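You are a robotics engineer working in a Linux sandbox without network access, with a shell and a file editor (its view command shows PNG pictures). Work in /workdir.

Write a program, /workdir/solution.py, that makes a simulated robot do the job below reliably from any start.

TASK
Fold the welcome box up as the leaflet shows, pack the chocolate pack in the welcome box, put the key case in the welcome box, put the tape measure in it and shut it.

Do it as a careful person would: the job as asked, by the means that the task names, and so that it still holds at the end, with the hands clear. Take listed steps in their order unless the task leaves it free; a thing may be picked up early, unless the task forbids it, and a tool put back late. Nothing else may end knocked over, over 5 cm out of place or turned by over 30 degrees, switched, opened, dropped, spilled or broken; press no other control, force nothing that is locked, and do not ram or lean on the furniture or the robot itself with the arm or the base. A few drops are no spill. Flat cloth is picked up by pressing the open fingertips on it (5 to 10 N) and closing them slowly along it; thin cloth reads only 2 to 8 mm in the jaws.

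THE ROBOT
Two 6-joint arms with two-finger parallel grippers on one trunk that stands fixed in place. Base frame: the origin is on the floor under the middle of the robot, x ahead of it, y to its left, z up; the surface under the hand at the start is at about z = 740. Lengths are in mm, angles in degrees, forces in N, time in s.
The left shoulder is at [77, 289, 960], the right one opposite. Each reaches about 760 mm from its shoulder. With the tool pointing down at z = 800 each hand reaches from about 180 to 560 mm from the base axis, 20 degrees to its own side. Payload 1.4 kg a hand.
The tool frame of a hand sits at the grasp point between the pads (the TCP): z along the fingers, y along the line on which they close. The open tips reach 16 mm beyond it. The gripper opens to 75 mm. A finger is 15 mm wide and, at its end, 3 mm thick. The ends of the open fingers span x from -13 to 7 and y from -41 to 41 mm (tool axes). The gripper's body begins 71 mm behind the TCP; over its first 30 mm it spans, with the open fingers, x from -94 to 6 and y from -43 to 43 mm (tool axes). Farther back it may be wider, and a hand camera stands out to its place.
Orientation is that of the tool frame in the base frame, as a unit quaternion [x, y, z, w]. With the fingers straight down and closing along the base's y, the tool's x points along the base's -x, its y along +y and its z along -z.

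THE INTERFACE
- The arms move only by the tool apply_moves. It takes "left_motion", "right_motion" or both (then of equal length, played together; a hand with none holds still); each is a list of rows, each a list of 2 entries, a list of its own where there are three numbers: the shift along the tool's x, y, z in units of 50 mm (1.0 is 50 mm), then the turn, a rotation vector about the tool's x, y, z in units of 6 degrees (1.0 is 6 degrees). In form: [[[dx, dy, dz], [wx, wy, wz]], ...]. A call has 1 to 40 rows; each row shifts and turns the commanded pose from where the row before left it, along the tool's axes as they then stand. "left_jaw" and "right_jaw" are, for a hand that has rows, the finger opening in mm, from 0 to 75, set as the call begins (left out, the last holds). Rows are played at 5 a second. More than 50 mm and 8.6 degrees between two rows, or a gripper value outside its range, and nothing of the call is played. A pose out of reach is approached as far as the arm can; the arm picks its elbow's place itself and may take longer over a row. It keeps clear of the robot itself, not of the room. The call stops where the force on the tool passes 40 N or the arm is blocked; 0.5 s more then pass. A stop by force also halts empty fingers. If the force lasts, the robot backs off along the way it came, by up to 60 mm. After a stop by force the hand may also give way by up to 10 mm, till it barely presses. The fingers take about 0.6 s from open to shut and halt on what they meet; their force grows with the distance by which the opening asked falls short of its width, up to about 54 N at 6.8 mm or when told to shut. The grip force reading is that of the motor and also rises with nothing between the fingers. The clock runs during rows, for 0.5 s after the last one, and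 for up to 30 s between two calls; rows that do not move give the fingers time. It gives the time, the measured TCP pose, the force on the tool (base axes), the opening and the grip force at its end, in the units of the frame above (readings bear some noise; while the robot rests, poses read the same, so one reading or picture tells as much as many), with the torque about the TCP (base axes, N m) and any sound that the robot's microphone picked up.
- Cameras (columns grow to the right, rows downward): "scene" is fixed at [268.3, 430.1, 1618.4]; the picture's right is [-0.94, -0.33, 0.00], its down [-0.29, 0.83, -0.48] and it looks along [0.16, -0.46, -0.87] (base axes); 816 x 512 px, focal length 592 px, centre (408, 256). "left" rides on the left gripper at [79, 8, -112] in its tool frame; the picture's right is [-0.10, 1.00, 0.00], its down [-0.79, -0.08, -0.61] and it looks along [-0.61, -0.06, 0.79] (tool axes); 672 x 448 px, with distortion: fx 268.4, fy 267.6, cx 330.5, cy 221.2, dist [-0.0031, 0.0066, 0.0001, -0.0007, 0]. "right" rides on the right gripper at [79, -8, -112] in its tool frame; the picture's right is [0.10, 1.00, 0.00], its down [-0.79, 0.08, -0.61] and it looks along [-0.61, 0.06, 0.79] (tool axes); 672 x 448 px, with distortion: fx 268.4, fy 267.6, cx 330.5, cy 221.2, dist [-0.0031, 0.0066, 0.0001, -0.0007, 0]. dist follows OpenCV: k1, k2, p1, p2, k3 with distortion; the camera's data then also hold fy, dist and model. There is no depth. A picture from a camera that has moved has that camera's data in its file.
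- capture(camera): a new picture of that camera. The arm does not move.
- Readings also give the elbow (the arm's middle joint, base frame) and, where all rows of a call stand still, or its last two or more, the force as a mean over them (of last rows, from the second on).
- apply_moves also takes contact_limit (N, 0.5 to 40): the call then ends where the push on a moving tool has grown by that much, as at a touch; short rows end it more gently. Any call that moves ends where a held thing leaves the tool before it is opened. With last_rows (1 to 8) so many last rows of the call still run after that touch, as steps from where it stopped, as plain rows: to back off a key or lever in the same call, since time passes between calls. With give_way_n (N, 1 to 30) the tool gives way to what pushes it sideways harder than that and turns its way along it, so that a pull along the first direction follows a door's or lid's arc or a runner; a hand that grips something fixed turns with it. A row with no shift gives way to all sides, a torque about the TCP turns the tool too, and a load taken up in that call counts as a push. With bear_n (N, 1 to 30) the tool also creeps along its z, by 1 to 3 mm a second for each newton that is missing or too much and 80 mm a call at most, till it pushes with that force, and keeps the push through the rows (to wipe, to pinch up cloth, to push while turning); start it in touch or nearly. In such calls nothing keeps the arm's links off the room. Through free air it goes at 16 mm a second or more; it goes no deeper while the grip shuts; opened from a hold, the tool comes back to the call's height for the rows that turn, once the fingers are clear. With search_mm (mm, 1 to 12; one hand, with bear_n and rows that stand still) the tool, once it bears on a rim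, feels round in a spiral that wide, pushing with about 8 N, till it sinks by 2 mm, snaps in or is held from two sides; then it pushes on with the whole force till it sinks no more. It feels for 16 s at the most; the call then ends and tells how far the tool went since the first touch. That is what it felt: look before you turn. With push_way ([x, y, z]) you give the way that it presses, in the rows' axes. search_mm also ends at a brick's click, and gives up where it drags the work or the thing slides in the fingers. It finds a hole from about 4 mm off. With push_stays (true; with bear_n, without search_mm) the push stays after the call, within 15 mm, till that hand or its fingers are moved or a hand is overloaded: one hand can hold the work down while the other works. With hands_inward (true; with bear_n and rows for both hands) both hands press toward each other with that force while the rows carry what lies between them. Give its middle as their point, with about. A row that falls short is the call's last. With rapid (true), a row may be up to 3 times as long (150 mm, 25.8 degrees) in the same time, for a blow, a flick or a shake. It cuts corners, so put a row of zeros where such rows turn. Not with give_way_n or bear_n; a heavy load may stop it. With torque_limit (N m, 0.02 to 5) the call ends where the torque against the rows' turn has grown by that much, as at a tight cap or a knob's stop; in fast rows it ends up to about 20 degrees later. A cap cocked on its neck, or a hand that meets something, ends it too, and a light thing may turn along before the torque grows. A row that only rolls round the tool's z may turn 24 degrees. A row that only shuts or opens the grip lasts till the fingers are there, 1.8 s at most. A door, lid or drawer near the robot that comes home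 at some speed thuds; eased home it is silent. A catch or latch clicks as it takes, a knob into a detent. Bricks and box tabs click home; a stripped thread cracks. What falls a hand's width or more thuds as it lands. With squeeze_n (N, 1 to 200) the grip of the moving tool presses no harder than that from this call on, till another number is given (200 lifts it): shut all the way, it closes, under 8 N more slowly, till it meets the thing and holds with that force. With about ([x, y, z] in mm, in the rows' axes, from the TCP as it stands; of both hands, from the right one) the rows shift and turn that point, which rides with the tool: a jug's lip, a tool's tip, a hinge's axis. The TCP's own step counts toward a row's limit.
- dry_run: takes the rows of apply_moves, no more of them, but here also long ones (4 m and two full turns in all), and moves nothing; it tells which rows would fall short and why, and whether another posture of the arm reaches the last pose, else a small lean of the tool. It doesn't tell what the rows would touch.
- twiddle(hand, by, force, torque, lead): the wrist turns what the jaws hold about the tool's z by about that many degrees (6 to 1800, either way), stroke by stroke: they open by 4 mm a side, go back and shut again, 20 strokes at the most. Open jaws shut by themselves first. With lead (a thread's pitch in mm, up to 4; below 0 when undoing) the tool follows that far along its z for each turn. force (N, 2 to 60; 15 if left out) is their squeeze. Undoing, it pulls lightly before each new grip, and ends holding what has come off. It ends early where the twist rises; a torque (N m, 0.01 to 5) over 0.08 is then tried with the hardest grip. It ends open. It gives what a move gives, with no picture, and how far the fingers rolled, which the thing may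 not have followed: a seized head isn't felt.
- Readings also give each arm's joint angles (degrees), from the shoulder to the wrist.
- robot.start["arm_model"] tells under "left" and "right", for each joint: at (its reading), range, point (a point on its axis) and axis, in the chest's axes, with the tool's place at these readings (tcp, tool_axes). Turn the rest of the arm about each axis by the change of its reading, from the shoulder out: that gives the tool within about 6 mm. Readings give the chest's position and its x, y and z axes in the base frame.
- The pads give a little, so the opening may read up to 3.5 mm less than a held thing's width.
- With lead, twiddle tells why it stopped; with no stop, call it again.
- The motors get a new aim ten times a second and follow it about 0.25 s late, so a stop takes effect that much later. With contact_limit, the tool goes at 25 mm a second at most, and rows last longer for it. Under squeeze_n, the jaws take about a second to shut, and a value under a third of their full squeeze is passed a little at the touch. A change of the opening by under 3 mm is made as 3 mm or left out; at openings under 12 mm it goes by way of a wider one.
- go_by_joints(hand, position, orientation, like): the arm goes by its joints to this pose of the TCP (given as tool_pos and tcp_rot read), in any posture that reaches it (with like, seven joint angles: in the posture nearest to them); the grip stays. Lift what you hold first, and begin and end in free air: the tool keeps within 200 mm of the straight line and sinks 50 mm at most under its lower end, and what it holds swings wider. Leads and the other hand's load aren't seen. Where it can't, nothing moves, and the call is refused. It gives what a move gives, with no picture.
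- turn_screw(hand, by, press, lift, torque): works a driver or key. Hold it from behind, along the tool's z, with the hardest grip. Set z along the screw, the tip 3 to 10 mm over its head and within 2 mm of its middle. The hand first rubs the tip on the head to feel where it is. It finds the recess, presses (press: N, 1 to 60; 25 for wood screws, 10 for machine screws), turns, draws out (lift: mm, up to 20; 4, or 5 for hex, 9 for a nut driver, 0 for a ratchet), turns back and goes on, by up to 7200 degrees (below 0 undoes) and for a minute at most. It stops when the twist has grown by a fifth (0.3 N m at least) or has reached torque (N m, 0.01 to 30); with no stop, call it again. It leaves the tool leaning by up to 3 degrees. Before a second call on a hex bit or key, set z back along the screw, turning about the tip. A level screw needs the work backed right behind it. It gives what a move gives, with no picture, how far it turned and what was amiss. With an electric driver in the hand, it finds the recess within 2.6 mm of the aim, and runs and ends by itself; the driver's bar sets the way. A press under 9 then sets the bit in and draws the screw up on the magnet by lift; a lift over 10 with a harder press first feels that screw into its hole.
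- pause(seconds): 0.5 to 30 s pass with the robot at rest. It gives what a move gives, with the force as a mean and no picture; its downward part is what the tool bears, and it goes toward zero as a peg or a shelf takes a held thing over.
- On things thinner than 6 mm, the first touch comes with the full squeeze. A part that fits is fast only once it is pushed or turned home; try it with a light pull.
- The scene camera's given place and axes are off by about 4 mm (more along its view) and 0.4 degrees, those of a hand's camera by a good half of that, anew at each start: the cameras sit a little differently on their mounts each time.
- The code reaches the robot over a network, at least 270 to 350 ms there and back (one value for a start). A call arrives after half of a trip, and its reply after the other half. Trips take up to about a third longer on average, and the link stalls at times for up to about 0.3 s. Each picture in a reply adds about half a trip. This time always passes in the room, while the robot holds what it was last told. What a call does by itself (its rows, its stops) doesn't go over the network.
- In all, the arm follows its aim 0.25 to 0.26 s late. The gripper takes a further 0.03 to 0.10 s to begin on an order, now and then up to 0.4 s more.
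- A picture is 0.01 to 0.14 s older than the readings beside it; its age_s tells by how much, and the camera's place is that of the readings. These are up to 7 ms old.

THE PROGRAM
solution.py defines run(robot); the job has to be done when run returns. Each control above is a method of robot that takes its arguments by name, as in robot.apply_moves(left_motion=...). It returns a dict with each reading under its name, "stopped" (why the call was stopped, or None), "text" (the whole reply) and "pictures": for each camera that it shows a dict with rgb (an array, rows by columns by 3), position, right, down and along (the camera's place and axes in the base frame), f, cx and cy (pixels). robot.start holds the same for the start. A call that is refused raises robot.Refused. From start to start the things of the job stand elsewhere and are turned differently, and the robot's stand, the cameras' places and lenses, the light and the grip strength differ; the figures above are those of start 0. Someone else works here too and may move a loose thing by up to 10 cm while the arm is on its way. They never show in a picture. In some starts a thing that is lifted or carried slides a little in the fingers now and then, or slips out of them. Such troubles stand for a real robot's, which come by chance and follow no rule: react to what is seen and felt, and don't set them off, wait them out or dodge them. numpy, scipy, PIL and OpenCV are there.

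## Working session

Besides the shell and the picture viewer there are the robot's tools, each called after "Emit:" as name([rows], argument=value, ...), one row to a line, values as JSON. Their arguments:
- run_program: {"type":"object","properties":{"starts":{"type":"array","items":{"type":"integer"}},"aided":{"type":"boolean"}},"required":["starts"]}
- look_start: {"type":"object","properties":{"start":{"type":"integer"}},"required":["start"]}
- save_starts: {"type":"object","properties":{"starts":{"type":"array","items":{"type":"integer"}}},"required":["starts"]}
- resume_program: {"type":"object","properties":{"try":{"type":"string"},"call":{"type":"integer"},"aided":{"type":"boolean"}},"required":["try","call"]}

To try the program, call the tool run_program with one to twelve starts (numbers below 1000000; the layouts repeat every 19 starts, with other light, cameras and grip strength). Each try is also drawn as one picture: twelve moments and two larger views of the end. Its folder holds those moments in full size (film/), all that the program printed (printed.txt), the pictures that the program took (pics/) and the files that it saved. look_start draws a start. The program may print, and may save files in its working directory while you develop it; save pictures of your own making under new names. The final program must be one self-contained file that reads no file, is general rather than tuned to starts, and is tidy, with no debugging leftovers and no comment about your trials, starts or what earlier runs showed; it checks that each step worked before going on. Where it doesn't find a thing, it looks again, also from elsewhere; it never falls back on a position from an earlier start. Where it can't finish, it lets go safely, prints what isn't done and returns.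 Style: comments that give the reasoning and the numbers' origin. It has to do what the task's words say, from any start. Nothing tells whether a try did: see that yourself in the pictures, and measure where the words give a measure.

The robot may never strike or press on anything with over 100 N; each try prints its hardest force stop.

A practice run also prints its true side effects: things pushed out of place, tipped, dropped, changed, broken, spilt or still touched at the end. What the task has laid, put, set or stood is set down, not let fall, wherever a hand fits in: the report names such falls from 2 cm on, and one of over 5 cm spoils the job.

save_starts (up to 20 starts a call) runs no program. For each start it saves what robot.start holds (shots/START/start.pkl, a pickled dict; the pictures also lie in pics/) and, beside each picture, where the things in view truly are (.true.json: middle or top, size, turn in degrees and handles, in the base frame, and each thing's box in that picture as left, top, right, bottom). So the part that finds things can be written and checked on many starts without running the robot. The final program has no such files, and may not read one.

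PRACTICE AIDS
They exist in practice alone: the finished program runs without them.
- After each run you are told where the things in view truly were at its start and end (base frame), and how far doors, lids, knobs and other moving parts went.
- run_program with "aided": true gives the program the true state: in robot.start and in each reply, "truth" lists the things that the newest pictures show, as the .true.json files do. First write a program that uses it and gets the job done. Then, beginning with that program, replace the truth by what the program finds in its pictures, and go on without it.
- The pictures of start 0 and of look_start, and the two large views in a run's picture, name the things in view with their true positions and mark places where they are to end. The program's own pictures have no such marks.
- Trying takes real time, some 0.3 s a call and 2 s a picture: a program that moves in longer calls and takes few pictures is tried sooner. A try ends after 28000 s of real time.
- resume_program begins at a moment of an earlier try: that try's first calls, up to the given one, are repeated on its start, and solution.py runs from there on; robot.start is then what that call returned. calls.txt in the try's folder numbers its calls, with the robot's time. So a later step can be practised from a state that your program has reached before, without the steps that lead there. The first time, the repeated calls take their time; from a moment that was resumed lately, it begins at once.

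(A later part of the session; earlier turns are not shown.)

Emit:
run_program(starts=[139,1010,1038,1049,1026,1011])

```text
start 139: the program ran to its end; ended at 1056 s after 478 calls; force stops 1, the hardest at 63 N; side effects: none; picture: runs/103_start139/film.png
truly, at the start (base frame, mm): welcome box middle [368.0, -5.0, 741.0], turned -96.0 degrees; chocolate pack middle [411.0, -416.0, 748.0], turned -123.0 degrees; welcome box inside top [372.0, -6.0, 743.0], turned -96.0 degrees; key case middle [436.0, 300.0, 748.0], turned 118.0 degrees; tape measure middle [299.0, 187.0, 748.0], turned -18.0 degrees; welcome box left front ear middle [290.0, 130.0, 741.0], turned to -0.0 degrees (shut 90.0, open 0.0); welcome box right front ear middle [263.0, -121.0, 741.0], turned to -0.0 degrees (shut 90.0, open 0.0); welcome box front wall middle [276.0, 5.0, 741.0], turned to 0.0 degrees (shut 90.0, open 0.0); welcome box right outer wall middle [353.0, -142.0, 741.0], turned to -0.0 degrees (shut 90.0, open 0.0); welcome box left outer wall middle [383.0, 132.0, 741.0], turned to -0.0 degrees (shut 90.0, open 0.0); welcome box right wall top middle [349.0, -180.0, 741.0], turned to 0.0 degrees (shut 90.0, open 0.0); welcome box left wall top middle [387.0, 170.0, 741.0], turned to 0.0 degrees (shut 90.0, open 0.0); welcome box right inner wall middle [345.0, -217.0, 741.0], turned to 0.0 degrees (shut 90.0, open 0.0); welcome box left inner wall middle [391.0, 207.0, 741.0], turned to 0.0 degrees (shut 90.0, open 0.0); welcome box right back ear middle [446.0, -141.0, 741.0], turned to 0.0 degrees (shut 90.0, open 0.0); welcome box back wall middle [461.0, -15.0, 741.0], turned to -0.0 degrees (shut 90.0, open 0.0)
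truly, at the end (base frame, mm): welcome box middle [396.0, 7.0, 741.0], turned -91.0 degrees; welcome box right wall top middle [394.0, -94.0, 810.0], turned to 90.9 degrees (shut 90.0, open 0.0); welcome box left wall top middle [398.0, 107.0, 811.0], turned to 90.0 degrees (shut 90.0, open 0.0); welcome box right outer wall middle [394.0, -97.0, 776.0], turned to 89.6 degrees (shut 90.0, open 0.0); welcome box right lid wing middle [395.0, -84.0, 782.0], turned to 93.2 degrees (shut 90.0, open 0.0); welcome box left outer wall middle [398.0, 110.0, 776.0], turned to 89.6 degrees (shut 90.0, open 0.0); welcome box right inner wall middle [394.0, -90.0, 776.0], turned to 88.5 degrees (shut 90.0, open 0.0); welcome box left inner wall middle [398.0, 103.0, 777.0], turned to 89.4 degrees (shut 90.0, open 0.0); welcome box lid middle [397.0, 7.0, 808.0], turned to 91.5 degrees (shut 90.0, open 0.0); welcome box front wall middle [337.0, 8.0, 776.0], turned to 89.4 degrees (shut 90.0, open 0.0); welcome box tuck flap middle [340.0, 8.0, 775.0], turned to 88.1 degrees (shut 90.0, open 0.0); welcome box back wall middle [454.0, 5.0, 776.0], turned to 90.8 degrees (shut 90.0, open 0.0)
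truly, parts that move: welcome box left front ear turns from 90 (shut) to 0 (open) degrees: -0 at the start, -13.4 to 151.5 on the way, 89.5 at the end; welcome box right front ear turns from 90 (shut) to 0 (open) degrees: -0 at the start, -13.4 to 157.7 on the way, 89.5 at the end; welcome box front wall turns from 90 (shut) to 0 (open) degrees: 0 at the start, 0 to 141.4 on the way, 89.4 at the end; welcome box right outer wall turns from 90 (shut) to 0 (open) degrees: -0 at the start, -0 to 90.4 on the way, 89.6 at the end; welcome box left outer wall turns from 90 (shut) to 0 (open) degrees: -0 at the start, -0 to 90.4 on the way, 89.6 at the end; welcome box right wall top turns from 90 (shut) to 0 (open) degrees: 0 at the start, 0 to 99.4 on the way, 90.9 at the end; welcome box left wall top turns from 90 (shut) to 0 (open) degrees: 0 at the start, 0 to 93.7 on the way, 90 at the end; welcome box right inner wall turns from 90 (shut) to 0 (open) degrees: 0 at the start, -6.6 to 99.9 on the way, 88.5 at the end
The box is folded, packed and shut.

start 1010: the program ran to its end; ended at 1051 s after 478 calls; force stops 1, the hardest at 40 N; side effects: none; picture: runs/103_start1010/film.png
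truly, at the start (base frame, mm): welcome box middle [471.0, -100.0, 741.0], turned -112.0 degrees; chocolate pack middle [559.0, -461.0, 748.0], turned 159.0 degrees; welcome box inside top [475.0, -101.0, 743.0], turned -112.0 degrees; key case middle [399.0, 314.0, 748.0], turned -151.0 degrees; tape measure middle [472.0, 198.0, 748.0], turned -135.0 degrees; welcome box right front ear middle [338.0, -182.0, 741.0], turned to -0.0 degrees (shut 90.0, open 0.0); welcome box right outer wall middle [418.0, -227.0, 741.0], turned to -0.0 degrees (shut 90.0, open 0.0); welcome box right wall top middle [404.0, -262.0, 741.0], turned to -0.0 degrees (shut 90.0, open 0.0); welcome box right inner wall middle [390.0, -297.0, 741.0], turned to -0.0 degrees (shut 90.0, open 0.0); welcome box front wall middle [385.0, -64.0, 741.0], turned to 0.0 degrees (shut 90.0, open 0.0); welcome box left front ear middle [434.0, 52.0, 741.0], turned to -0.0 degrees (shut 90.0, open 0.0); welcome box right back ear middle [508.0, -252.0, 741.0], turned to -0.0 degrees (shut 90.0, open 0.0); welcome box back wall middle [558.0, -136.0, 741.0], turned to -0.0 degrees (shut 90.0, open 0.0); welcome box left outer wall middle [524.0, 28.0, 741.0], turned to -0.0 degrees (shut 90.0, open 0.0); welcome box left wall top middle [538.0, 63.0, 741.0], turned to -0.0 degrees (shut 90.0, open 0.0); welcome box left inner wall middle [552.0, 97.0, 741.0], turned to 0.0 degrees (shut 90.0, open 0.0)
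truly, at the end (base frame, mm): welcome box middle [388.0, 6.0, 741.0], turned -92.0 degrees; welcome box right wall top middle [383.0, -94.0, 810.0], turned to 90.4 degrees (shut 90.0, open 0.0); welcome box left wall top middle [392.0, 106.0, 811.0], turned to 90.1 degrees (shut 90.0, open 0.0); welcome box right outer wall middle [383.0, -98.0, 776.0], turned to 89.6 degrees (shut 90.0, open 0.0); welcome box left outer wall middle [392.0, 109.0, 776.0], turned to 89.6 degrees (shut 90.0, open 0.0); welcome box right lid wing middle [385.0, -85.0, 782.0], turned to 93.0 degrees (shut 90.0, open 0.0); welcome box right inner wall middle [383.0, -91.0, 776.0], turned to 89.0 degrees (shut 90.0, open 0.0); welcome box left inner wall middle [392.0, 102.0, 777.0], turned to 89.3 degrees (shut 90.0, open 0.0); welcome box lid middle [388.0, 6.0, 808.0], turned to 91.5 degrees (shut 90.0, open 0.0); welcome box front wall middle [328.0, 8.0, 776.0], turned to 89.4 degrees (shut 90.0, open 0.0); welcome box tuck flap middle [331.0, 8.0, 775.0], turned to 88.1 degrees (shut 90.0, open 0.0); welcome box back wall middle [446.0, 3.0, 776.0], turned to 90.8 degrees (shut 90.0, open 0.0)
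truly, parts that move: welcome box right front ear turns from 90 (shut) to 0 (open) degrees: -0 at the start, -17.9 to 152.7 on the way, 89.5 at the end; welcome box right outer wall turns from 90 (shut) to 0 (open) degrees: -0 at the start, -0.2 to 90.4 on the way, 89.6 at the end; welcome box right wall top turns from 90 (shut) to 0 (open) degrees: -0 at the start, -0.4 to 99.6 on the way, 90.4 at the end; welcome box right inner wall turns from 90 (shut) to 0 (open) degrees: -0 at the start, -8.3 to 109.4 on the way, 89 at the end; welcome box front wall turns from 90 (shut) to 0 (open) degrees: 0 at the start, 0 to 143 on the way, 89.4 at the end; welcome box left front ear turns from 90 (shut) to 0 (open) degrees: -0 at the start, -17.9 to 149.6 on the way, 89.5 at the end; welcome box right back ear turns from 90 (shut) to 0 (open) degrees: -0 at the start, -23.9 to 140.8 on the way, 89.5 at the end; welcome box back wall turns from 90 (shut) to 0 (open) degrees: -0 at the start, -0 to 145.1 on the way, 90.8 at the end
moving the tape measure aside: the fingers missed the tape measure; looking again
The box is folded, packed and shut.

start 1038: the program ran to its end; ended at 1039 s after 456 calls; force stops 0; side effects: none; picture: runs/103_start1038/film.png
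truly, at the start (base frame, mm): welcome box middle [400.0, -141.0, 741.0], turned -78.0 degrees; chocolate pack middle [462.0, -485.0, 748.0], turned -167.0 degrees; welcome box inside top [404.0, -140.0, 743.0], turned -78.0 degrees; key case middle [412.0, 188.0, 748.0], turned 145.0 degrees; tape measure middle [579.0, 219.0, 748.0], turned 158.0 degrees; welcome box left inner wall middle [357.0, 68.0, 741.0], turned to 0.0 degrees (shut 90.0, open 0.0); welcome box front wall middle [309.0, -159.0, 741.0], turned to 0.0 degrees (shut 90.0, open 0.0); welcome box left wall top middle [365.0, 32.0, 741.0], turned to 0.0 degrees (shut 90.0, open 0.0); welcome box right front ear middle [335.0, -283.0, 741.0], turned to -0.0 degrees (shut 90.0, open 0.0); welcome box left outer wall middle [372.0, -5.0, 741.0], turned to -0.0 degrees (shut 90.0, open 0.0); welcome box right outer wall middle [428.0, -276.0, 741.0], turned to -0.0 degrees (shut 90.0, open 0.0); welcome box left front ear middle [284.0, -35.0, 741.0], turned to -0.0 degrees (shut 90.0, open 0.0); welcome box right wall top middle [436.0, -313.0, 741.0], turned to 0.0 degrees (shut 90.0, open 0.0); welcome box left back ear middle [465.0, 2.0, 741.0], turned to 0.0 degrees (shut 90.0, open 0.0); welcome box back wall middle [492.0, -122.0, 741.0], turned to -0.0 degrees (shut 90.0, open 0.0); welcome box right back ear middle [516.0, -246.0, 741.0], turned to 0.0 degrees (shut 90.0, open 0.0)
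truly, at the end (base frame, mm): welcome box middle [406.0, 4.0, 741.0], turned -92.0 degrees; welcome box right wall top middle [403.0, -97.0, 810.0], turned to 91.3 degrees (shut 90.0, open 0.0); welcome box left wall top middle [410.0, 104.0, 810.0], turned to 90.5 degrees (shut 90.0, open 0.0); welcome box right outer wall middle [402.0, -100.0, 776.0], turned to 89.6 degrees (shut 90.0, open 0.0); welcome box right lid wing middle [404.0, -87.0, 782.0], turned to 92.6 degrees (shut 90.0, open 0.0); welcome box left outer wall middle [410.0, 107.0, 776.0], turned to 89.6 degrees (shut 90.0, open 0.0); welcome box right inner wall middle [403.0, -93.0, 776.0], turned to 88.2 degrees (shut 90.0, open 0.0); welcome box left inner wall middle [409.0, 100.0, 776.0], turned to 88.9 degrees (shut 90.0, open 0.0); welcome box lid middle [407.0, 4.0, 808.0], turned to 91.5 degrees (shut 90.0, open 0.0); welcome box front wall middle [347.0, 6.0, 776.0], turned to 89.4 degrees (shut 90.0, open 0.0); welcome box tuck flap middle [350.0, 6.0, 775.0], turned to 88.1 degrees (shut 90.0, open 0.0); welcome box back wall middle [465.0, 2.0, 776.0], turned to 90.8 degrees (shut 90.0, open 0.0)
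truly, parts that move: welcome box left inner wall turns from 90 (shut) to 0 (open) degrees: 0 at the start, -6.4 to 109.3 on the way, 88.9 at the end; welcome box front wall turns from 90 (shut) to 0 (open) degrees: 0 at the start, 0 to 143.1 on the way, 89.4 at the end; welcome box left wall top turns from 90 (shut) to 0 (open) degrees: 0 at the start, 0 to 96.7 on the way, 90.5 at the end; welcome box right front ear turns from 90 (shut) to 0 (open) degrees: -0 at the start, -18.4 to 145.8 on the way, 89.5 at the end; welcome box left outer wall turns from 90 (shut) to 0 (open) degrees: -0 at the start, -2.8 to 90.4 on the way, 89.6 at the end; welcome box right outer wall turns from 90 (shut) to 0 (open) degrees: -0 at the start, -0 to 90.3 on the way, 89.6 at the end; welcome box left front ear turns from 90 (shut) to 0 (open) degrees: -0 at the start, -18.4 to 151.4 on the way, 89.5 at the end; welcome box right wall top turns from 90 (shut) to 0 (open) degrees: 0 at the start, 0 to 99.6 on the way, 91.3 at the end
The box is folded, packed and shut.

start 1049: the program ran to its end; ended at 1008 s after 452 calls; force stops 1, the hardest at 40 N; side effects: none; picture: runs/103_start1049/film.png
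truly, at the start (base frame, mm): welcome box middle [330.0, 34.0, 741.0], turned -86.0 degrees; chocolate pack middle [320.0, -344.0, 748.0], turned 159.0 degrees; welcome box inside top [334.0, 35.0, 743.0], turned -86.0 degrees; key case middle [581.0, 428.0, 748.0], turned -20.0 degrees; tape measure middle [587.0, 266.0, 748.0], turned -149.0 degrees; welcome box left wall top middle [317.0, 210.0, 741.0], turned to 0.0 degrees (shut 90.0, open 0.0); welcome box left inner wall middle [315.0, 247.0, 741.0], turned to 0.0 degrees (shut 90.0, open 0.0); welcome box left outer wall middle [320.0, 172.0, 741.0], turned to -0.0 degrees (shut 90.0, open 0.0); welcome box left back ear middle [413.0, 167.0, 741.0], turned to 0.0 degrees (shut 90.0, open 0.0); welcome box left front ear middle [229.0, 154.0, 741.0], turned to -0.0 degrees (shut 90.0, open 0.0); welcome box right front ear middle [247.0, -98.0, 741.0], turned to -0.0 degrees (shut 90.0, open 0.0); welcome box right outer wall middle [340.0, -103.0, 741.0], turned to -0.0 degrees (shut 90.0, open 0.0); welcome box front wall middle [237.0, 28.0, 741.0], turned to -0.0 degrees (shut 90.0, open 0.0); welcome box left lid wing middle [507.0, 165.0, 741.0], turned to 0.0 degrees (shut 90.0, open 0.0); welcome box right wall top middle [343.0, -141.0, 741.0], turned to 0.0 degrees (shut 90.0, open 0.0); welcome box back wall middle [423.0, 41.0, 741.0], turned to -0.0 degrees (shut 90.0, open 0.0)
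truly, at the end (base frame, mm): welcome box middle [395.0, 11.0, 741.0], turned -92.0 degrees; welcome box right wall top middle [392.0, -89.0, 810.0], turned to 91.0 degrees (shut 90.0, open 0.0); welcome box left wall top middle [398.0, 111.0, 811.0], turned to 88.1 degrees (shut 90.0, open 0.0); welcome box right outer wall middle [392.0, -93.0, 776.0], turned to 89.6 degrees (shut 90.0, open 0.0); welcome box left outer wall middle [399.0, 114.0, 776.0], turned to 89.6 degrees (shut 90.0, open 0.0); welcome box right lid wing middle [394.0, -79.0, 783.0], turned to 94.9 degrees (shut 90.0, open 0.0); welcome box left inner wall middle [398.0, 107.0, 777.0], turned to 91.3 degrees (shut 90.0, open 0.0); welcome box right inner wall middle [392.0, -85.0, 776.0], turned to 88.4 degrees (shut 90.0, open 0.0); welcome box lid middle [396.0, 11.0, 808.0], turned to 91.5 degrees (shut 90.0, open 0.0); welcome box front wall middle [336.0, 13.0, 776.0], turned to 89.4 degrees (shut 90.0, open 0.0); welcome box tuck flap middle [339.0, 13.0, 775.0], turned to 88.1 degrees (shut 90.0, open 0.0); welcome box back wall middle [454.0, 9.0, 776.0], turned to 90.8 degrees (shut 90.0, open 0.0)
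truly, parts that move: welcome box left wall top turns from 90 (shut) to 0 (open) degrees: 0 at the start, 0 to 96.9 on the way, 88.1 at the end; welcome box left inner wall turns from 90 (shut) to 0 (open) degrees: 0 at the start, -6.6 to 109.5 on the way, 91.3 at the end; welcome box left outer wall turns from 90 (shut) to 0 (open) degrees: -0 at the start, -0 to 90.4 on the way, 89.6 at the end; welcome box left back ear turns from 90 (shut) to 0 (open) degrees: 0 at the start, -27.8 to 146.3 on the way, 89.5 at the end; welcome box left front ear turns from 90 (shut) to 0 (open) degrees: -0 at the start, -13.7 to 152.5 on the way, 89.5 at the end; welcome box right front ear turns from 90 (shut) to 0 (open) degrees: -0 at the start, -13.7 to 151.9 on the way, 89.5 at the end; welcome box right outer wall turns from 90 (shut) to 0 (open) degrees: -0 at the start, -0 to 90.3 on the way, 89.6 at the end; welcome box front wall turns from 90 (shut) to 0 (open) degrees: -0 at the start, -0 to 141.6 on the way, 89.4 at the end
The box is folded, packed and shut.

start 1026: the program ran to its end; ended at 939 s after 443 calls; force stops 0; side effects: none; picture: runs/103_start1026/film.png
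truly, at the start (base frame, mm): welcome box middle [377.0, -37.0, 741.0], turned -113.0 degrees; chocolate pack middle [398.0, -338.0, 748.0], turned -22.0 degrees; welcome box inside top [381.0, -38.0, 743.0], turned -113.0 degrees; key case middle [340.0, 260.0, 748.0], turned -136.0 degrees; tape measure middle [578.0, 116.0, 748.0], turned 88.0 degrees; welcome box left front ear middle [341.0, 116.0, 741.0], turned to -0.0 degrees (shut 90.0, open 0.0); welcome box left wall top middle [445.0, 125.0, 741.0], turned to 0.0 degrees (shut 90.0, open 0.0); welcome box left inner wall middle [460.0, 160.0, 741.0], turned to 0.0 degrees (shut 90.0, open 0.0); welcome box left outer wall middle [431.0, 90.0, 741.0], turned to -0.0 degrees (shut 90.0, open 0.0); welcome box right outer wall middle [324.0, -164.0, 741.0], turned to -0.0 degrees (shut 90.0, open 0.0); welcome box right front ear middle [243.0, -117.0, 741.0], turned to -0.0 degrees (shut 90.0, open 0.0); welcome box right wall top middle [309.0, -199.0, 741.0], turned to 0.0 degrees (shut 90.0, open 0.0); welcome box right inner wall middle [294.0, -233.0, 741.0], turned to 0.0 degrees (shut 90.0, open 0.0); welcome box right back ear middle [413.0, -189.0, 741.0], turned to 0.0 degrees (shut 90.0, open 0.0); welcome box front wall middle [291.0, 0.0, 741.0], turned to 0.0 degrees (shut 90.0, open 0.0); welcome box left back ear middle [511.0, 44.0, 741.0], turned to 0.0 degrees (shut 90.0, open 0.0)
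truly, at the end (base frame, mm): welcome box middle [413.0, 1.0, 741.0], turned -91.0 degrees; chocolate pack middle [399.0, -447.0, 748.0], turned 5.0 degrees; welcome box inside top [417.0, 1.0, 743.0], turned -91.0 degrees; key case middle [324.0, 350.0, 748.0], turned 163.0 degrees; tape measure middle [525.0, 286.0, 748.0], turned 58.0 degrees; welcome box right lid wing middle [480.0, -117.0, 868.0], turned to 10.2 degrees (shut 90.0, open 0.0); welcome box left lid wing middle [489.0, 118.0, 867.0], turned to -0.0 degrees (shut 90.0, open 0.0); welcome box left front ear middle [379.0, 103.0, 777.0], turned to 88.6 degrees (shut 90.0, open 0.0); welcome box right front ear middle [376.0, -97.0, 777.0], turned to 90.8 degrees (shut 90.0, open 0.0); welcome box right inner wall middle [410.0, -212.0, 742.0], turned to -0.0 degrees (shut 90.0, open 0.0); welcome box left inner wall middle [417.0, 215.0, 742.0], turned to -0.3 degrees (shut 90.0, open 0.0); welcome box left wall top middle [416.0, 177.0, 742.0], turned to -0.3 degrees (shut 90.0, open 0.0); welcome box right wall top middle [411.0, -174.0, 742.0], turned to 0.1 degrees (shut 90.0, open 0.0); welcome box left back ear middle [451.0, 102.0, 777.0], turned to 86.9 degrees (shut 90.0, open 0.0); welcome box right back ear middle [447.0, -101.0, 777.0], turned to 86.2 degrees (shut 90.0, open 0.0); welcome box left outer wall middle [416.0, 139.0, 742.0], turned to 0.3 degrees (shut 90.0, open 0.0)
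truly, parts that move: welcome box left front ear turns from 90 (shut) to 0 (open) degrees: -0 at the start, -15.8 to 149.6 on the way, 88.6 at the end; welcome box left wall top turns from 90 (shut) to 0 (open) degrees: 0 at the start, -0.5 to 0.3 on the way, -0.3 at the end; welcome box left inner wall turns from 90 (shut) to 0 (open) degrees: 0 at the start, -0.3 to 0.4 on the way, -0.3 at the end; welcome box left outer wall turns from 90 (shut) to 0 (open) degrees: -0 at the start, -0 to 1.2 on the way, 0.3 at the end; welcome box right outer wall turns from 90 (shut) to 0 (open) degrees: -0 at the start, -0 to 0.1 on the way, 0 at the end; welcome box right front ear turns from 90 (shut) to 0 (open) degrees: -0 at the start, -15.8 to 153.2 on the way, 90.8 at the end; welcome box right wall top turns from 90 (shut) to 0 (open) degrees: 0 at the start, 0 to 0.1 on the way, 0.1 at the end; welcome box right inner wall turns from 90 (shut) to 0 (open) degrees: 0 at the start, 0 to 0 on the way, -0 at the end
rolling the left side wall: the fingers missed the flap; looking again
rolling the left side wall: the fingers missed the flap; looking again
rolling the left side wall: the fingers missed the flap; looking again
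rolling the left side wall: the fingers missed the flap; looking again
Gave up (rolling the left side wall): the box is not folded up; the chocolate pack is not packed; the key case is not packed; the tape measure is not packed; the lid is not shut.

start 1011: the program ran to its end; ended at 990 s after 433 calls; force stops 2, the hardest at 40 N; side effects: none; picture: runs/103_start1011/film.png
truly, at the start (base frame, mm): welcome box middle [330.0, 34.0, 741.0], turned -86.0 degrees; chocolate pack middle [320.0, -344.0, 748.0], turned 159.0 degrees; welcome box inside top [334.0, 35.0, 743.0], turned -86.0 degrees; key case middle [581.0, 428.0, 748.0], turned -20.0 degrees; tape measure middle [587.0, 266.0, 748.0], turned -149.0 degrees; welcome box right front ear middle [247.0, -98.0, 741.0], turned to -0.0 degrees (shut 90.0, open 0.0); welcome box front wall middle [237.0, 28.0, 741.0], turned to -0.0 degrees (shut 90.0, open 0.0); welcome box right outer wall middle [340.0, -103.0, 741.0], turned to -0.0 degrees (shut 90.0, open 0.0); welcome box right wall top middle [343.0, -141.0, 741.0], turned to 0.0 degrees (shut 90.0, open 0.0); welcome box right inner wall middle [345.0, -178.0, 741.0], turned to 0.0 degrees (shut 90.0, open 0.0); welcome box right back ear middle [431.0, -85.0, 741.0], turned to 0.0 degrees (shut 90.0, open 0.0); welcome box back wall middle [423.0, 41.0, 741.0], turned to -0.0 degrees (shut 90.0, open 0.0); welcome box left front ear middle [229.0, 154.0, 741.0], turned to -0.0 degrees (shut 90.0, open 0.0); welcome box left outer wall middle [320.0, 172.0, 741.0], turned to -0.0 degrees (shut 90.0, open 0.0); welcome box right lid wing middle [524.0, -70.0, 741.0], turned to 0.0 degrees (shut 90.0, open 0.0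); welcome box left back ear middle [413.0, 167.0, 741.0], turned to 0.0 degrees (shut 90.0, open 0.0)
truly, at the end (base frame, mm): welcome box middle [389.0, 4.0, 741.0], turned -92.0 degrees; welcome box right wall top middle [386.0, -97.0, 810.0], turned to 91.4 degrees (shut 90.0, open 0.0); welcome box left wall top middle [392.0, 104.0, 810.0], turned to 91.1 degrees (shut 90.0, open 0.0); welcome box right outer wall middle [386.0, -100.0, 776.0], turned to 89.6 degrees (shut 90.0, open 0.0); welcome box left outer wall middle [392.0, 107.0, 776.0], turned to 89.6 degrees (shut 90.0, open 0.0); welcome box right lid wing middle [388.0, -87.0, 783.0], turned to 93.7 degrees (shut 90.0, open 0.0); welcome box right inner wall middle [386.0, -93.0, 776.0], turned to 88.0 degrees (shut 90.0, open 0.0); welcome box left lid wing middle [393.0, 94.0, 783.0], turned to 93.3 degrees (shut 90.0, open 0.0); welcome box left inner wall middle [391.0, 100.0, 776.0], turned to 88.3 degrees (shut 90.0, open 0.0); welcome box lid middle [389.0, 3.0, 808.0], turned to 91.5 degrees (shut 90.0, open 0.0); welcome box front wall middle [329.0, 5.0, 776.0], turned to 89.4 degrees (shut 90.0, open 0.0); welcome box tuck flap middle [332.0, 5.0, 775.0], turned to 88.1 degrees (shut 90.0, open 0.0); welcome box back wall middle [447.0, 2.0, 776.0], turned to 90.8 degrees (shut 90.0, open 0.0)
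truly, parts that move: welcome box right front ear turns from 90 (shut) to 0 (open) degrees: -0 at the start, -20.1 to 154.2 on the way, 89.5 at the end; welcome box front wall turns from 90 (shut) to 0 (open) degrees: -0 at the start, -0 to 143.7 on the way, 89.4 at the end; welcome box right outer wall turns from 90 (shut) to 0 (open) degrees: -0 at the start, -0 to 90.4 on the way, 89.6 at the end; welcome box right wall top turns from 90 (shut) to 0 (open) degrees: 0 at the start, 0 to 99.6 on the way, 91.4 at the end; welcome box right inner wall turns from 90 (shut) to 0 (open) degrees: 0 at the start, -6.7 to 99.6 on the way, 88 at the end; welcome box right back ear turns from 90 (shut) to 0 (open) degrees: 0 at the start, -29.9 to 141.8 on the way, 89.5 at the end; welcome box back wall turns from 90 (shut) to 0 (open) degrees: -0 at the start, -0 to 147.6 on the way, 90.8 at the end; welcome box left front ear turns from 90 (shut) to 0 (open) degrees: -0 at the start, -20.1 to 153.4 on the way, 89.5 at the end
The box is folded, packed and shut.
```

```bash
cd /workdir; cat dev/p/80_walls.py; grep -n -i "stop" runs/103_start139/calls.txt | cut -c1-300 | head
```

```text
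# ---------------------------------------------------------------- the walls

# Folded card keeps about 0.58 of the greatest angle at which it was held, once it has been held for three times its
# creep time of 4 s. So a wall that is to stand upright has to be bent almost flat and kept there.
SET_TIME = 12.0


def crosswise(rig):
    """The planes across the back and the front crease while the box stands turned, each worked by the hand on its side."""
    behind = "left" if place_of(rig.belief.box())[2] > 0 else "right"
    return Across(rig, behind, (1, 0)), Across(rig, OTHER[behind], (-1, 0), -24)


def overbend(rig, plane, stations, moment, pitch):
    """Push the front or back wall over with shut fingertips, let it take its set and ease it back."""
    hand = plane.hand
    poses, pushes = plane.arc(HALF_DEPTH, stations, moment, pitch)
    rig.move({hand: poses}, 100, push={hand: pushes})
    state(rig, 'over')  # dev
    # From 135 degrees on the ears' roots wedge against the side flaps; another 4 N take the wall to about 145.
    rig.move({}, push={hand: pushes[-1] + 4 * unit(pushes[-1])})
    state(rig, 'firmer')  # dev
    rig.wait(SET_TIME)
    state(rig, 'held')  # dev
    poses, pushes = plane.arc(HALF_DEPTH, [stations[-1], (120, 55, 42), (66, 55, 30)], 0, pitch)
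    rig.move({hand: poses}, 120, push={hand: pushes})


def fold_back(rig):
    """Fold the back wall up: first by the lid's far end, then right over with the fingertips."""
    back, front = crosswise(rig)
    far, near = back.hand, front.hand
    holder = Across(rig, near, (-1, 0))
    rig.travel({near: holder.at(14, 60, 45)}, jaws={near: 0})
    rig.move({near: holder.at(14, 12, 45)})
    rig.hold_down(near, holder.at(14, 1, 45, outer=3), 20)
    if rig.angles["back"] < 38:
        radius, angle = take_flap(rig, back, HALF_DEPTH, WALL + LID + TUCK, "tuck", 8, 29)
        rig.angles["back"] = 48
        swing_flap(rig, back, HALF_DEPTH, radius, [angle, 35, 60, 88, 96], 340)
        state(rig, 'swung')  # dev
        rig.wait(7)
        swing_flap(rig, back, HALF_DEPTH, radius, [96, 88, 60, 56])
        rig.move({}, jaws={far: 30}, wait=2)
        rig.move({far: back.polar(HALF_DEPTH, radius + 55, 54, 54, 12)})
    begin = max(30, rig.angles["back"] - 20)
    rig.travel({far: [back.at(315, 150, 42, 10), back.at(270, 55, 28, 10)]}, jaws={far: 0})
    rig.move({far: back.arc(HALF_DEPTH, [(begin - 1, 55, 28), (begin, 55, 28)], 0, 10)[0]}, 140)
    state(rig, 'behind')  # dev
    rig.angles.update(back=85, lid=-3)
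    stations = [(55, 55, 28), (80, 55, 32), (100, 55, 42), (135, 55, 52), (158, 53, 58)]
    overbend(rig, back, [(begin, 55, 28)] + [s for s in stations if s[0] > begin], 340, 10)
    rig.let_up()
    rig.move({far: [back.at(170, 70, 34, 10), back.at(240, 130, 50, 10)],
              near: [holder.at(30, 25, 45), holder.at(120, 120, 55)]}, 160)
    rig.belief.box_moved(5, 3)


def fold_front(rig):
    """Fold the front wall up. It is too short to be lifted by its edge, so the blank is tipped back by its lid first."""
    back, front = crosswise(rig)
    far, near = back.hand, front.hand
    holder = Across(rig, far, (1, 0), -24)
    rig.travel({near: [front.at(165, 50, 32), front.at(150, 5, 30)]}, jaws={near: 0})
    if rig.angles["front"] < 20:
        radius, angle = take_flap(rig, back, HALF_DEPTH, WALL + LID + TUCK, "tuck", 8, 29)
        swing_flap(rig, back, HALF_DEPTH, radius, [angle, angle - 28])
        state(rig, 'tipped')  # dev
        begin = 14
        rig.move({near: front.at(114, 4, 30)}, 80)
        swing_flap(rig, back, HALF_DEPTH, radius, [angle - 28, angle - 4])
        rig.move({}, jaws={far: 30}, wait=2)
        rig.move({far: rig.eased(far, back.polar(HALF_DEPTH, radius + 50, angle - 4, angle - 4, 12))})
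        state(rig, 'let go')  # dev
    else:
        begin = rig.angles["front"] - 12
        rig.move({near: front.arc(HALF_DEPTH, [(begin - 1, 55, 30), (begin, 55, 30)], 0)[0]}, 80)
        rig.travel({far: rig.eased(far, holder.at(170, 275, 70, 10))})
    inward = [rig.eased(far, T) for T in (holder.at(25, 275, 80, 10), holder.at(10, 140, 86, 5))] + [holder.at(14, 12, 84, 5)]
    rig.move({far: inward}, 160, jaws={far: 0})
    rig.hold_down(far, holder.at(16, 1, 83, 5), 22)
    state(rig, 'hold')  # dev
    rig.angles["front"] = 85
    stations = [(40, 55, 30), (75, 55, 32), (100, 55, 40), (158, 55, 42)]
    overbend(rig, front, [(begin, 55, 30)] + [s for s in stations if s[0] > begin], 240, 0)
    rig.let_up()
    rig.move({near: [front.at(135, 60, 40), front.at(170, 120, 65)]}, 160)
    rig.move({far: inward[::-1] + [rig.eased(far, holder.at(200, 275, 75, 10))]}, 160)
    rig.belief.box_moved(4, 2)


def fold_ears(rig, hand):
    """Fold in the ears on one side that stand out, while the other hand holds the floor down."""
    other = OTHER[hand]

    def holder(v, z):
        return rig.belief.box() @ pose([5, 0, z], turn([0, -12, 0])) @ sided(other, (0, v, 0), -90, 20)

    def behind_ear(wall, angle, pitch, elevation, radius=38.0):
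        """The tips 5 mm behind the ear, low on it so that the hand passes under the lid's wing; and the push there."""
        P = panel_poses({wall: rig.angles[wall], f"left {wall} ear": angle})[f"left {wall} ear"]
        up = HALF_DEPTH + np.interp(angle, [90, 130], [18, 13])
        point = carry(P, [up if wall == "back" else -up, 100 + radius, CARD / 2 - 5])
        push = (box_vector(rig, hand, 2.2 * P[:3, 2]) - 0.5 * UP) * (angle > 0)
        return rig.eased(hand, inbox(rig, hand, point, 0, pitch, elevation), 1.5), push

    rig.travel({other: holder(25, 110)}, jaws={other: 0})
    rig.move({other: holder(25, 12)}, 140)
    rig.hold_down(other, holder(25, 3), 18)
    rig.travel({hand: inbox(rig, hand, (0, 225, 70), 0, 5, 45)}, jaws={hand: 0})
    for wall, way in (("back", 1), ("front", -1)):
        name = f"{hand} {wall} ear"
        if rig.angles[name] >= EAR_IN:
            continue
        angles = [min(rig.angles[name], 0) - 22, -10, 10, 30, 50, 70, 90, 110, 130, 150 if way > 0 else 143]
        # Behind the back ear the hand has to lean forward as it comes round, to stay off the back wall.
        leans = [(np.interp(a, [30, 90, 150], [0, 20, 32]), np.interp(a, [30, 150], [38, 32])) if way > 0 else (0, 42)
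                 for a in angles]
        poses, pushes = zip(*[behind_ear(wall, a, *lean) for a, lean in zip(angles, leans)])
        behind = abs(carry(inv(rig.belief.box()) @ poses[0], TIP)[0]) + 12
        around = [rig.eased(hand, inbox(rig, hand, point, 0, 0, 40), 1.5)
                  for point in ((85 * way, 205, 45), (behind * way, 172, 22))]
        rig.move({hand: around + [poses[0]]}, 160)
        rig.angles[name] = 92
        rig.move({hand: list(poses[1:])}, 120, push={hand: pushes[1:]})
        state(rig, 'ear', [hand])  # dev
        rig.wait(8)
        path = [*poses[-2:4:-1], behind_ear(wall, 60, *leans[5], 70)[0], inbox(rig, hand, (0, 205, 55), 0, 8, 42)]
        rig.move({hand: path}, 160, push={hand: np.zeros((len(path), 3))})
    rig.let_up()
    rig.move({other: [holder(25, 20), holder(25, 120)]}, 160)
    rig.move({hand: inbox(rig, hand, (-20, 230, 120), -20, 10, 65)}, 160)
    rig.belief.box_moved(4, 2)


def square_walls(rig, hand):
    """Folding the ears leaves both walls leaning out, and the ears then stand too high for the side walls to roll over.

    One hand sets the front wall upright and keeps it so; the other brings the back wall forward by the lid's wing."""
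    other = OTHER[hand]
    front, back, lid = (rig.angles[name] for name in ("front", "back", "lid"))
    wing = rig.angles[hand + " wing"] + 8
    rig.travel({other: on_front(rig, other, front, 110), hand: on_wing(rig, hand, wing, lid, back, 90, 70)},
               jaws={other: 36, hand: 50})
    rig.move({other: on_front(rig, other, front), hand: on_wing(rig, hand, wing, lid, back)}, 80)
    rig.move({}, jaws=dict.fromkeys(HANDS, 0), wait=4)
    state(rig, 'pinch %.1f %.1f' % (rig.width('left'), rig.width('right')))  # dev
    if min(rig.width(h) for h in HANDS) < 1:
        raise Snag("the fingers missed the front wall or the wing")
    rig.angles.update(front=85, back=85, lid=lid + 2)
    rig.move({other: on_front(rig, other, 91)}, 60, push={other: -5 * UP})
    rig.move({hand: [on_wing(rig, hand, wing, *angles) for angles in np.linspace([lid, back], [lid + 5, 93], 4)[1:]]}, 80)
    state(rig, 'upright')  # dev
    rig.wait(2)
    rig.move({other: on_front(rig, other, 87), hand: on_wing(rig, hand, wing, lid + 3, 87)}, 60, push={other: np.zeros(3)})
    rig.move({}, jaws=dict.fromkeys(HANDS, 30), wait=2)
    rig.move({other: on_front(rig, other, 87, 110), hand: on_wing(rig, hand, wing, lid + 3, 87, 90, 70)})
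    rig.belief.box_moved(4, 2)


def rolled(rig, hand):
    return rig.angles[hand + " top"] + rig.angles[hand + " inner"]


def roll_side(rig, hand):
    """Fold the outer side wall up and roll its inner wall over the ears."""
    plane = Across(rig, hand, (0, SIDE[hand]), -4)

    def behind_inner(outer, roll, opening=70.0, off=3.0):
        """The inner finger just behind the inner wall, which is rolled by `roll` from the outer one; and the wall's normal.

        The hand leans more and more to the front, to stay off the lid's wing and the other hand."""
        P = panel_poses({"left outer": outer, "left top": roll / 2, "left inner": roll / 2})["left inner"]
        point = carry(P, [0, 227, CARD / 2 - off])
        elevation = np.interp(outer + roll, [50, 70, 100, 145, 175, 205, 220], [36, 38, 49, 55, 73, 88, 90])
        pitch = np.interp(outer + roll, [50, 145, 210, 240], [22, 30, 37, 44])
        return plane.at(*point[1:], elevation, pitch, -opening / 2), plane.force(*P[1:3, 2])

    outer, roll = rig.angles[hand + " outer"], rolled(rig, hand)
    if outer < 35 and roll < 45:
        radius, angle = take_flap(rig, plane, HALF_WIDTH, SIDE_FLAP, hand + " inner", 7, 18)
        rig.angles[hand + " outer"], outer, roll = 47, 47, 6
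        swing_flap(rig, plane, HALF_WIDTH, radius, [angle, 35, 60, 88], 200)
        state(rig, 'swung', [hand])  # dev
        rig.wait(5)
        swing_flap(rig, plane, HALF_WIDTH, radius, [88, 60, 56])
        rig.move({}, jaws={hand: 30}, wait=1)
        rig.move({hand: plane.polar(HALF_WIDTH, 170, 56, 56, 12)})
    rig.angles.update({hand + " outer": 52, hand + " top": 45, hand + " inner": 40})
    if roll < 45:
        # The inner finger raises the flap and rolls it over.
        entry = behind_inner(outer - 7, roll)[0]
        rig.travel({hand: rig.eased(hand, entry @ pose([0, 0, -55]))}, jaws={hand: 70})
        rig.move({hand: entry})
        state(rig, 'behind', [hand])  # dev
        for stations, force in ((((55, 12), (68, 18), (80, 22), (87, 30)), 1.5), (((86, 45), (86, 60), (86, 75)), 3)):
            poses, normals = zip(*[behind_inner(max(o, outer), max(r, roll + 5)) for o, r in stations])
            rig.move({hand: list(poses)}, 80, push={hand: force * np.array(normals)})
            state(rig, 'roll', [hand])  # dev
    else:
        # A flap that has sprung back half rolled would only roll further, so the outer finger raises it. Pictures hardly
        # tell how far it has sprung back, so the finger starts below the 50 degrees at which it comes to rest.
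        angles = np.linspace(min(outer, 50) - 14, 90, 6)
        poses = [plane.at(HALF_WIDTH + 55 * cosd(a) + 3 * sind(a), 55 * sind(a), 34, 22, 35) for a in angles]
        rig.travel({hand: rig.eased(hand, poses[0] @ pose([0, 0, -55]))}, jaws={hand: 70})
        rig.move({hand: poses}, 80, push={hand: plane.force(-2.5, 0)})
        state(rig, 'raised', [hand])  # dev
    # The outer finger ends up behind the outer wall and keeps it upright.
    for roll, opening, u in ((90, 60, 0), (105, 57, 6), (120, 53, 15), (135, 45, 26), (150, 35, 38)):
        rig.move({hand: pose(box_vector(rig, hand, (u, 0, 0))) @ behind_inner(89, roll, opening)[0]}, 60,
                 jaws={hand: opening}, push={hand: plane.force(-1, -2.5)})
        state(rig, 'roll %d' % roll, [hand])  # dev
        if rig.tip(hand)[2] > carry(rig.goal[hand], TIP)[2] + 12:
            raise Snag("the inner wall is caught on an ear")
    rig.angles.update({hand + " outer": 90, hand + " top": 86, hand + " inner": 94})


def floor_holder(rig, hand, z):
    """Shut fingertips over the floor at the hand's own end of the box, leaning to the front, away from the lid."""
    return inbox(rig, hand, (-5, 57, z), 0, 25, 82)


def fold_side(rig, hand):
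    """Roll one side wall over and lock it, while the other hand holds the floor down."""
    other, rig.rolling = OTHER[hand], hand
    rig.travel({other: floor_holder(rig, other, 110)}, jaws={other: 0})
    rig.move({other: floor_holder(rig, other, 15)}, 140)
    rig.hold_down(other, floor_holder(rig, other, 5), 18)
    if rig.clicks[hand]:      # one tab is home already and keeps the wall rolled
        rig.travel({hand: astride(rig, hand, 94, 105)}, jaws={hand: 40})
        rig.move({hand: astride(rig, hand, 92, 36)}, 80)
    else:
        roll_side(rig, hand)
    lock_side(rig, hand)
    rig.let_up()
    rig.move({other: [floor_holder(rig, other, z) for z in (30, 120)]}, 140)
    rig.belief.box_moved(4, 2)


def astride(rig, hand, v, z):
    """The jaws astride the side wall and leaning along it, so that the palm can press on its top."""
    return inbox(rig, hand, (34, v, z), 0, 45)


def lock_side(rig, hand):
    """Seat the inner wall's two tabs in the floor.

    They scrape over the floor to their slots as the jaws close on the doubled wall, which is 9.3 mm thick. A hard squeeze
    would then hold the inner wall up, so the jaws are only just closed to that width while the palm presses on the wall's
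    top. It takes up to 24 N there to bring the tabs right home."""
    rig.move({hand: astride(rig, hand, 92, 28)}, 60, jaws={hand: 28}, push={hand: np.zeros(3), OTHER[hand]: -12 * UP})
    rig.bearing[hand] = PALM
    for v, opening in ((95, 22), (98, 17), (99, 13)):
        rig.move({hand: astride(rig, hand, v, 24)}, 60, jaws={hand: opening}, wait=1)
    for opening, newtons in ((9, 14), (8.5, 10), (9, 18), (8, 22), (9.5, 14)):
        rig.move({hand: astride(rig, hand, 99, 21)}, push={hand: np.zeros(3)})
        rig.move({}, jaws={hand: opening}, wait=7)
        rig.move({hand: astride(rig, hand, 99, 18)}, push={hand: -newtons * UP}, wait=2)
        state(rig, 'squeezed %d %.1f %.0f' % (newtons, rig.width(hand), rig.reply[hand + '_grip_force']), [hand])  # dev
        rig.move({}, jaws={hand: 14}, wait=2)
        if not rig.locked(hand):      # a tab that has stopped just short of its slot is nudged on under the press
            rig.move({}, jaws={hand: 9}, wait=7)
            state(rig, 'nudged %.1f %.0f' % (rig.width(hand), rig.reply[hand + '_grip_force']), [hand])  # dev
            rig.move({}, jaws={hand: 14}, wait=2)
        if rig.locked(hand):
            break
    rig.move({hand: astride(rig, hand, 99, 18)}, push={hand: -26 * UP}, wait=3)
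    state(rig, 'pressed', [hand])  # dev
    for opening in (9, 16):
        rig.move({}, jaws={hand: opening}, wait=4)
    state(rig, 'pressed', [hand])  # dev
    rig.move({}, push={hand: np.zeros(3)})
    rig.bearing[hand] = TIP
    rig.move({hand: [astride(rig, hand, 100, 45), inbox(rig, hand, (10, 105, 110), 0, 30)]}, 100)
```

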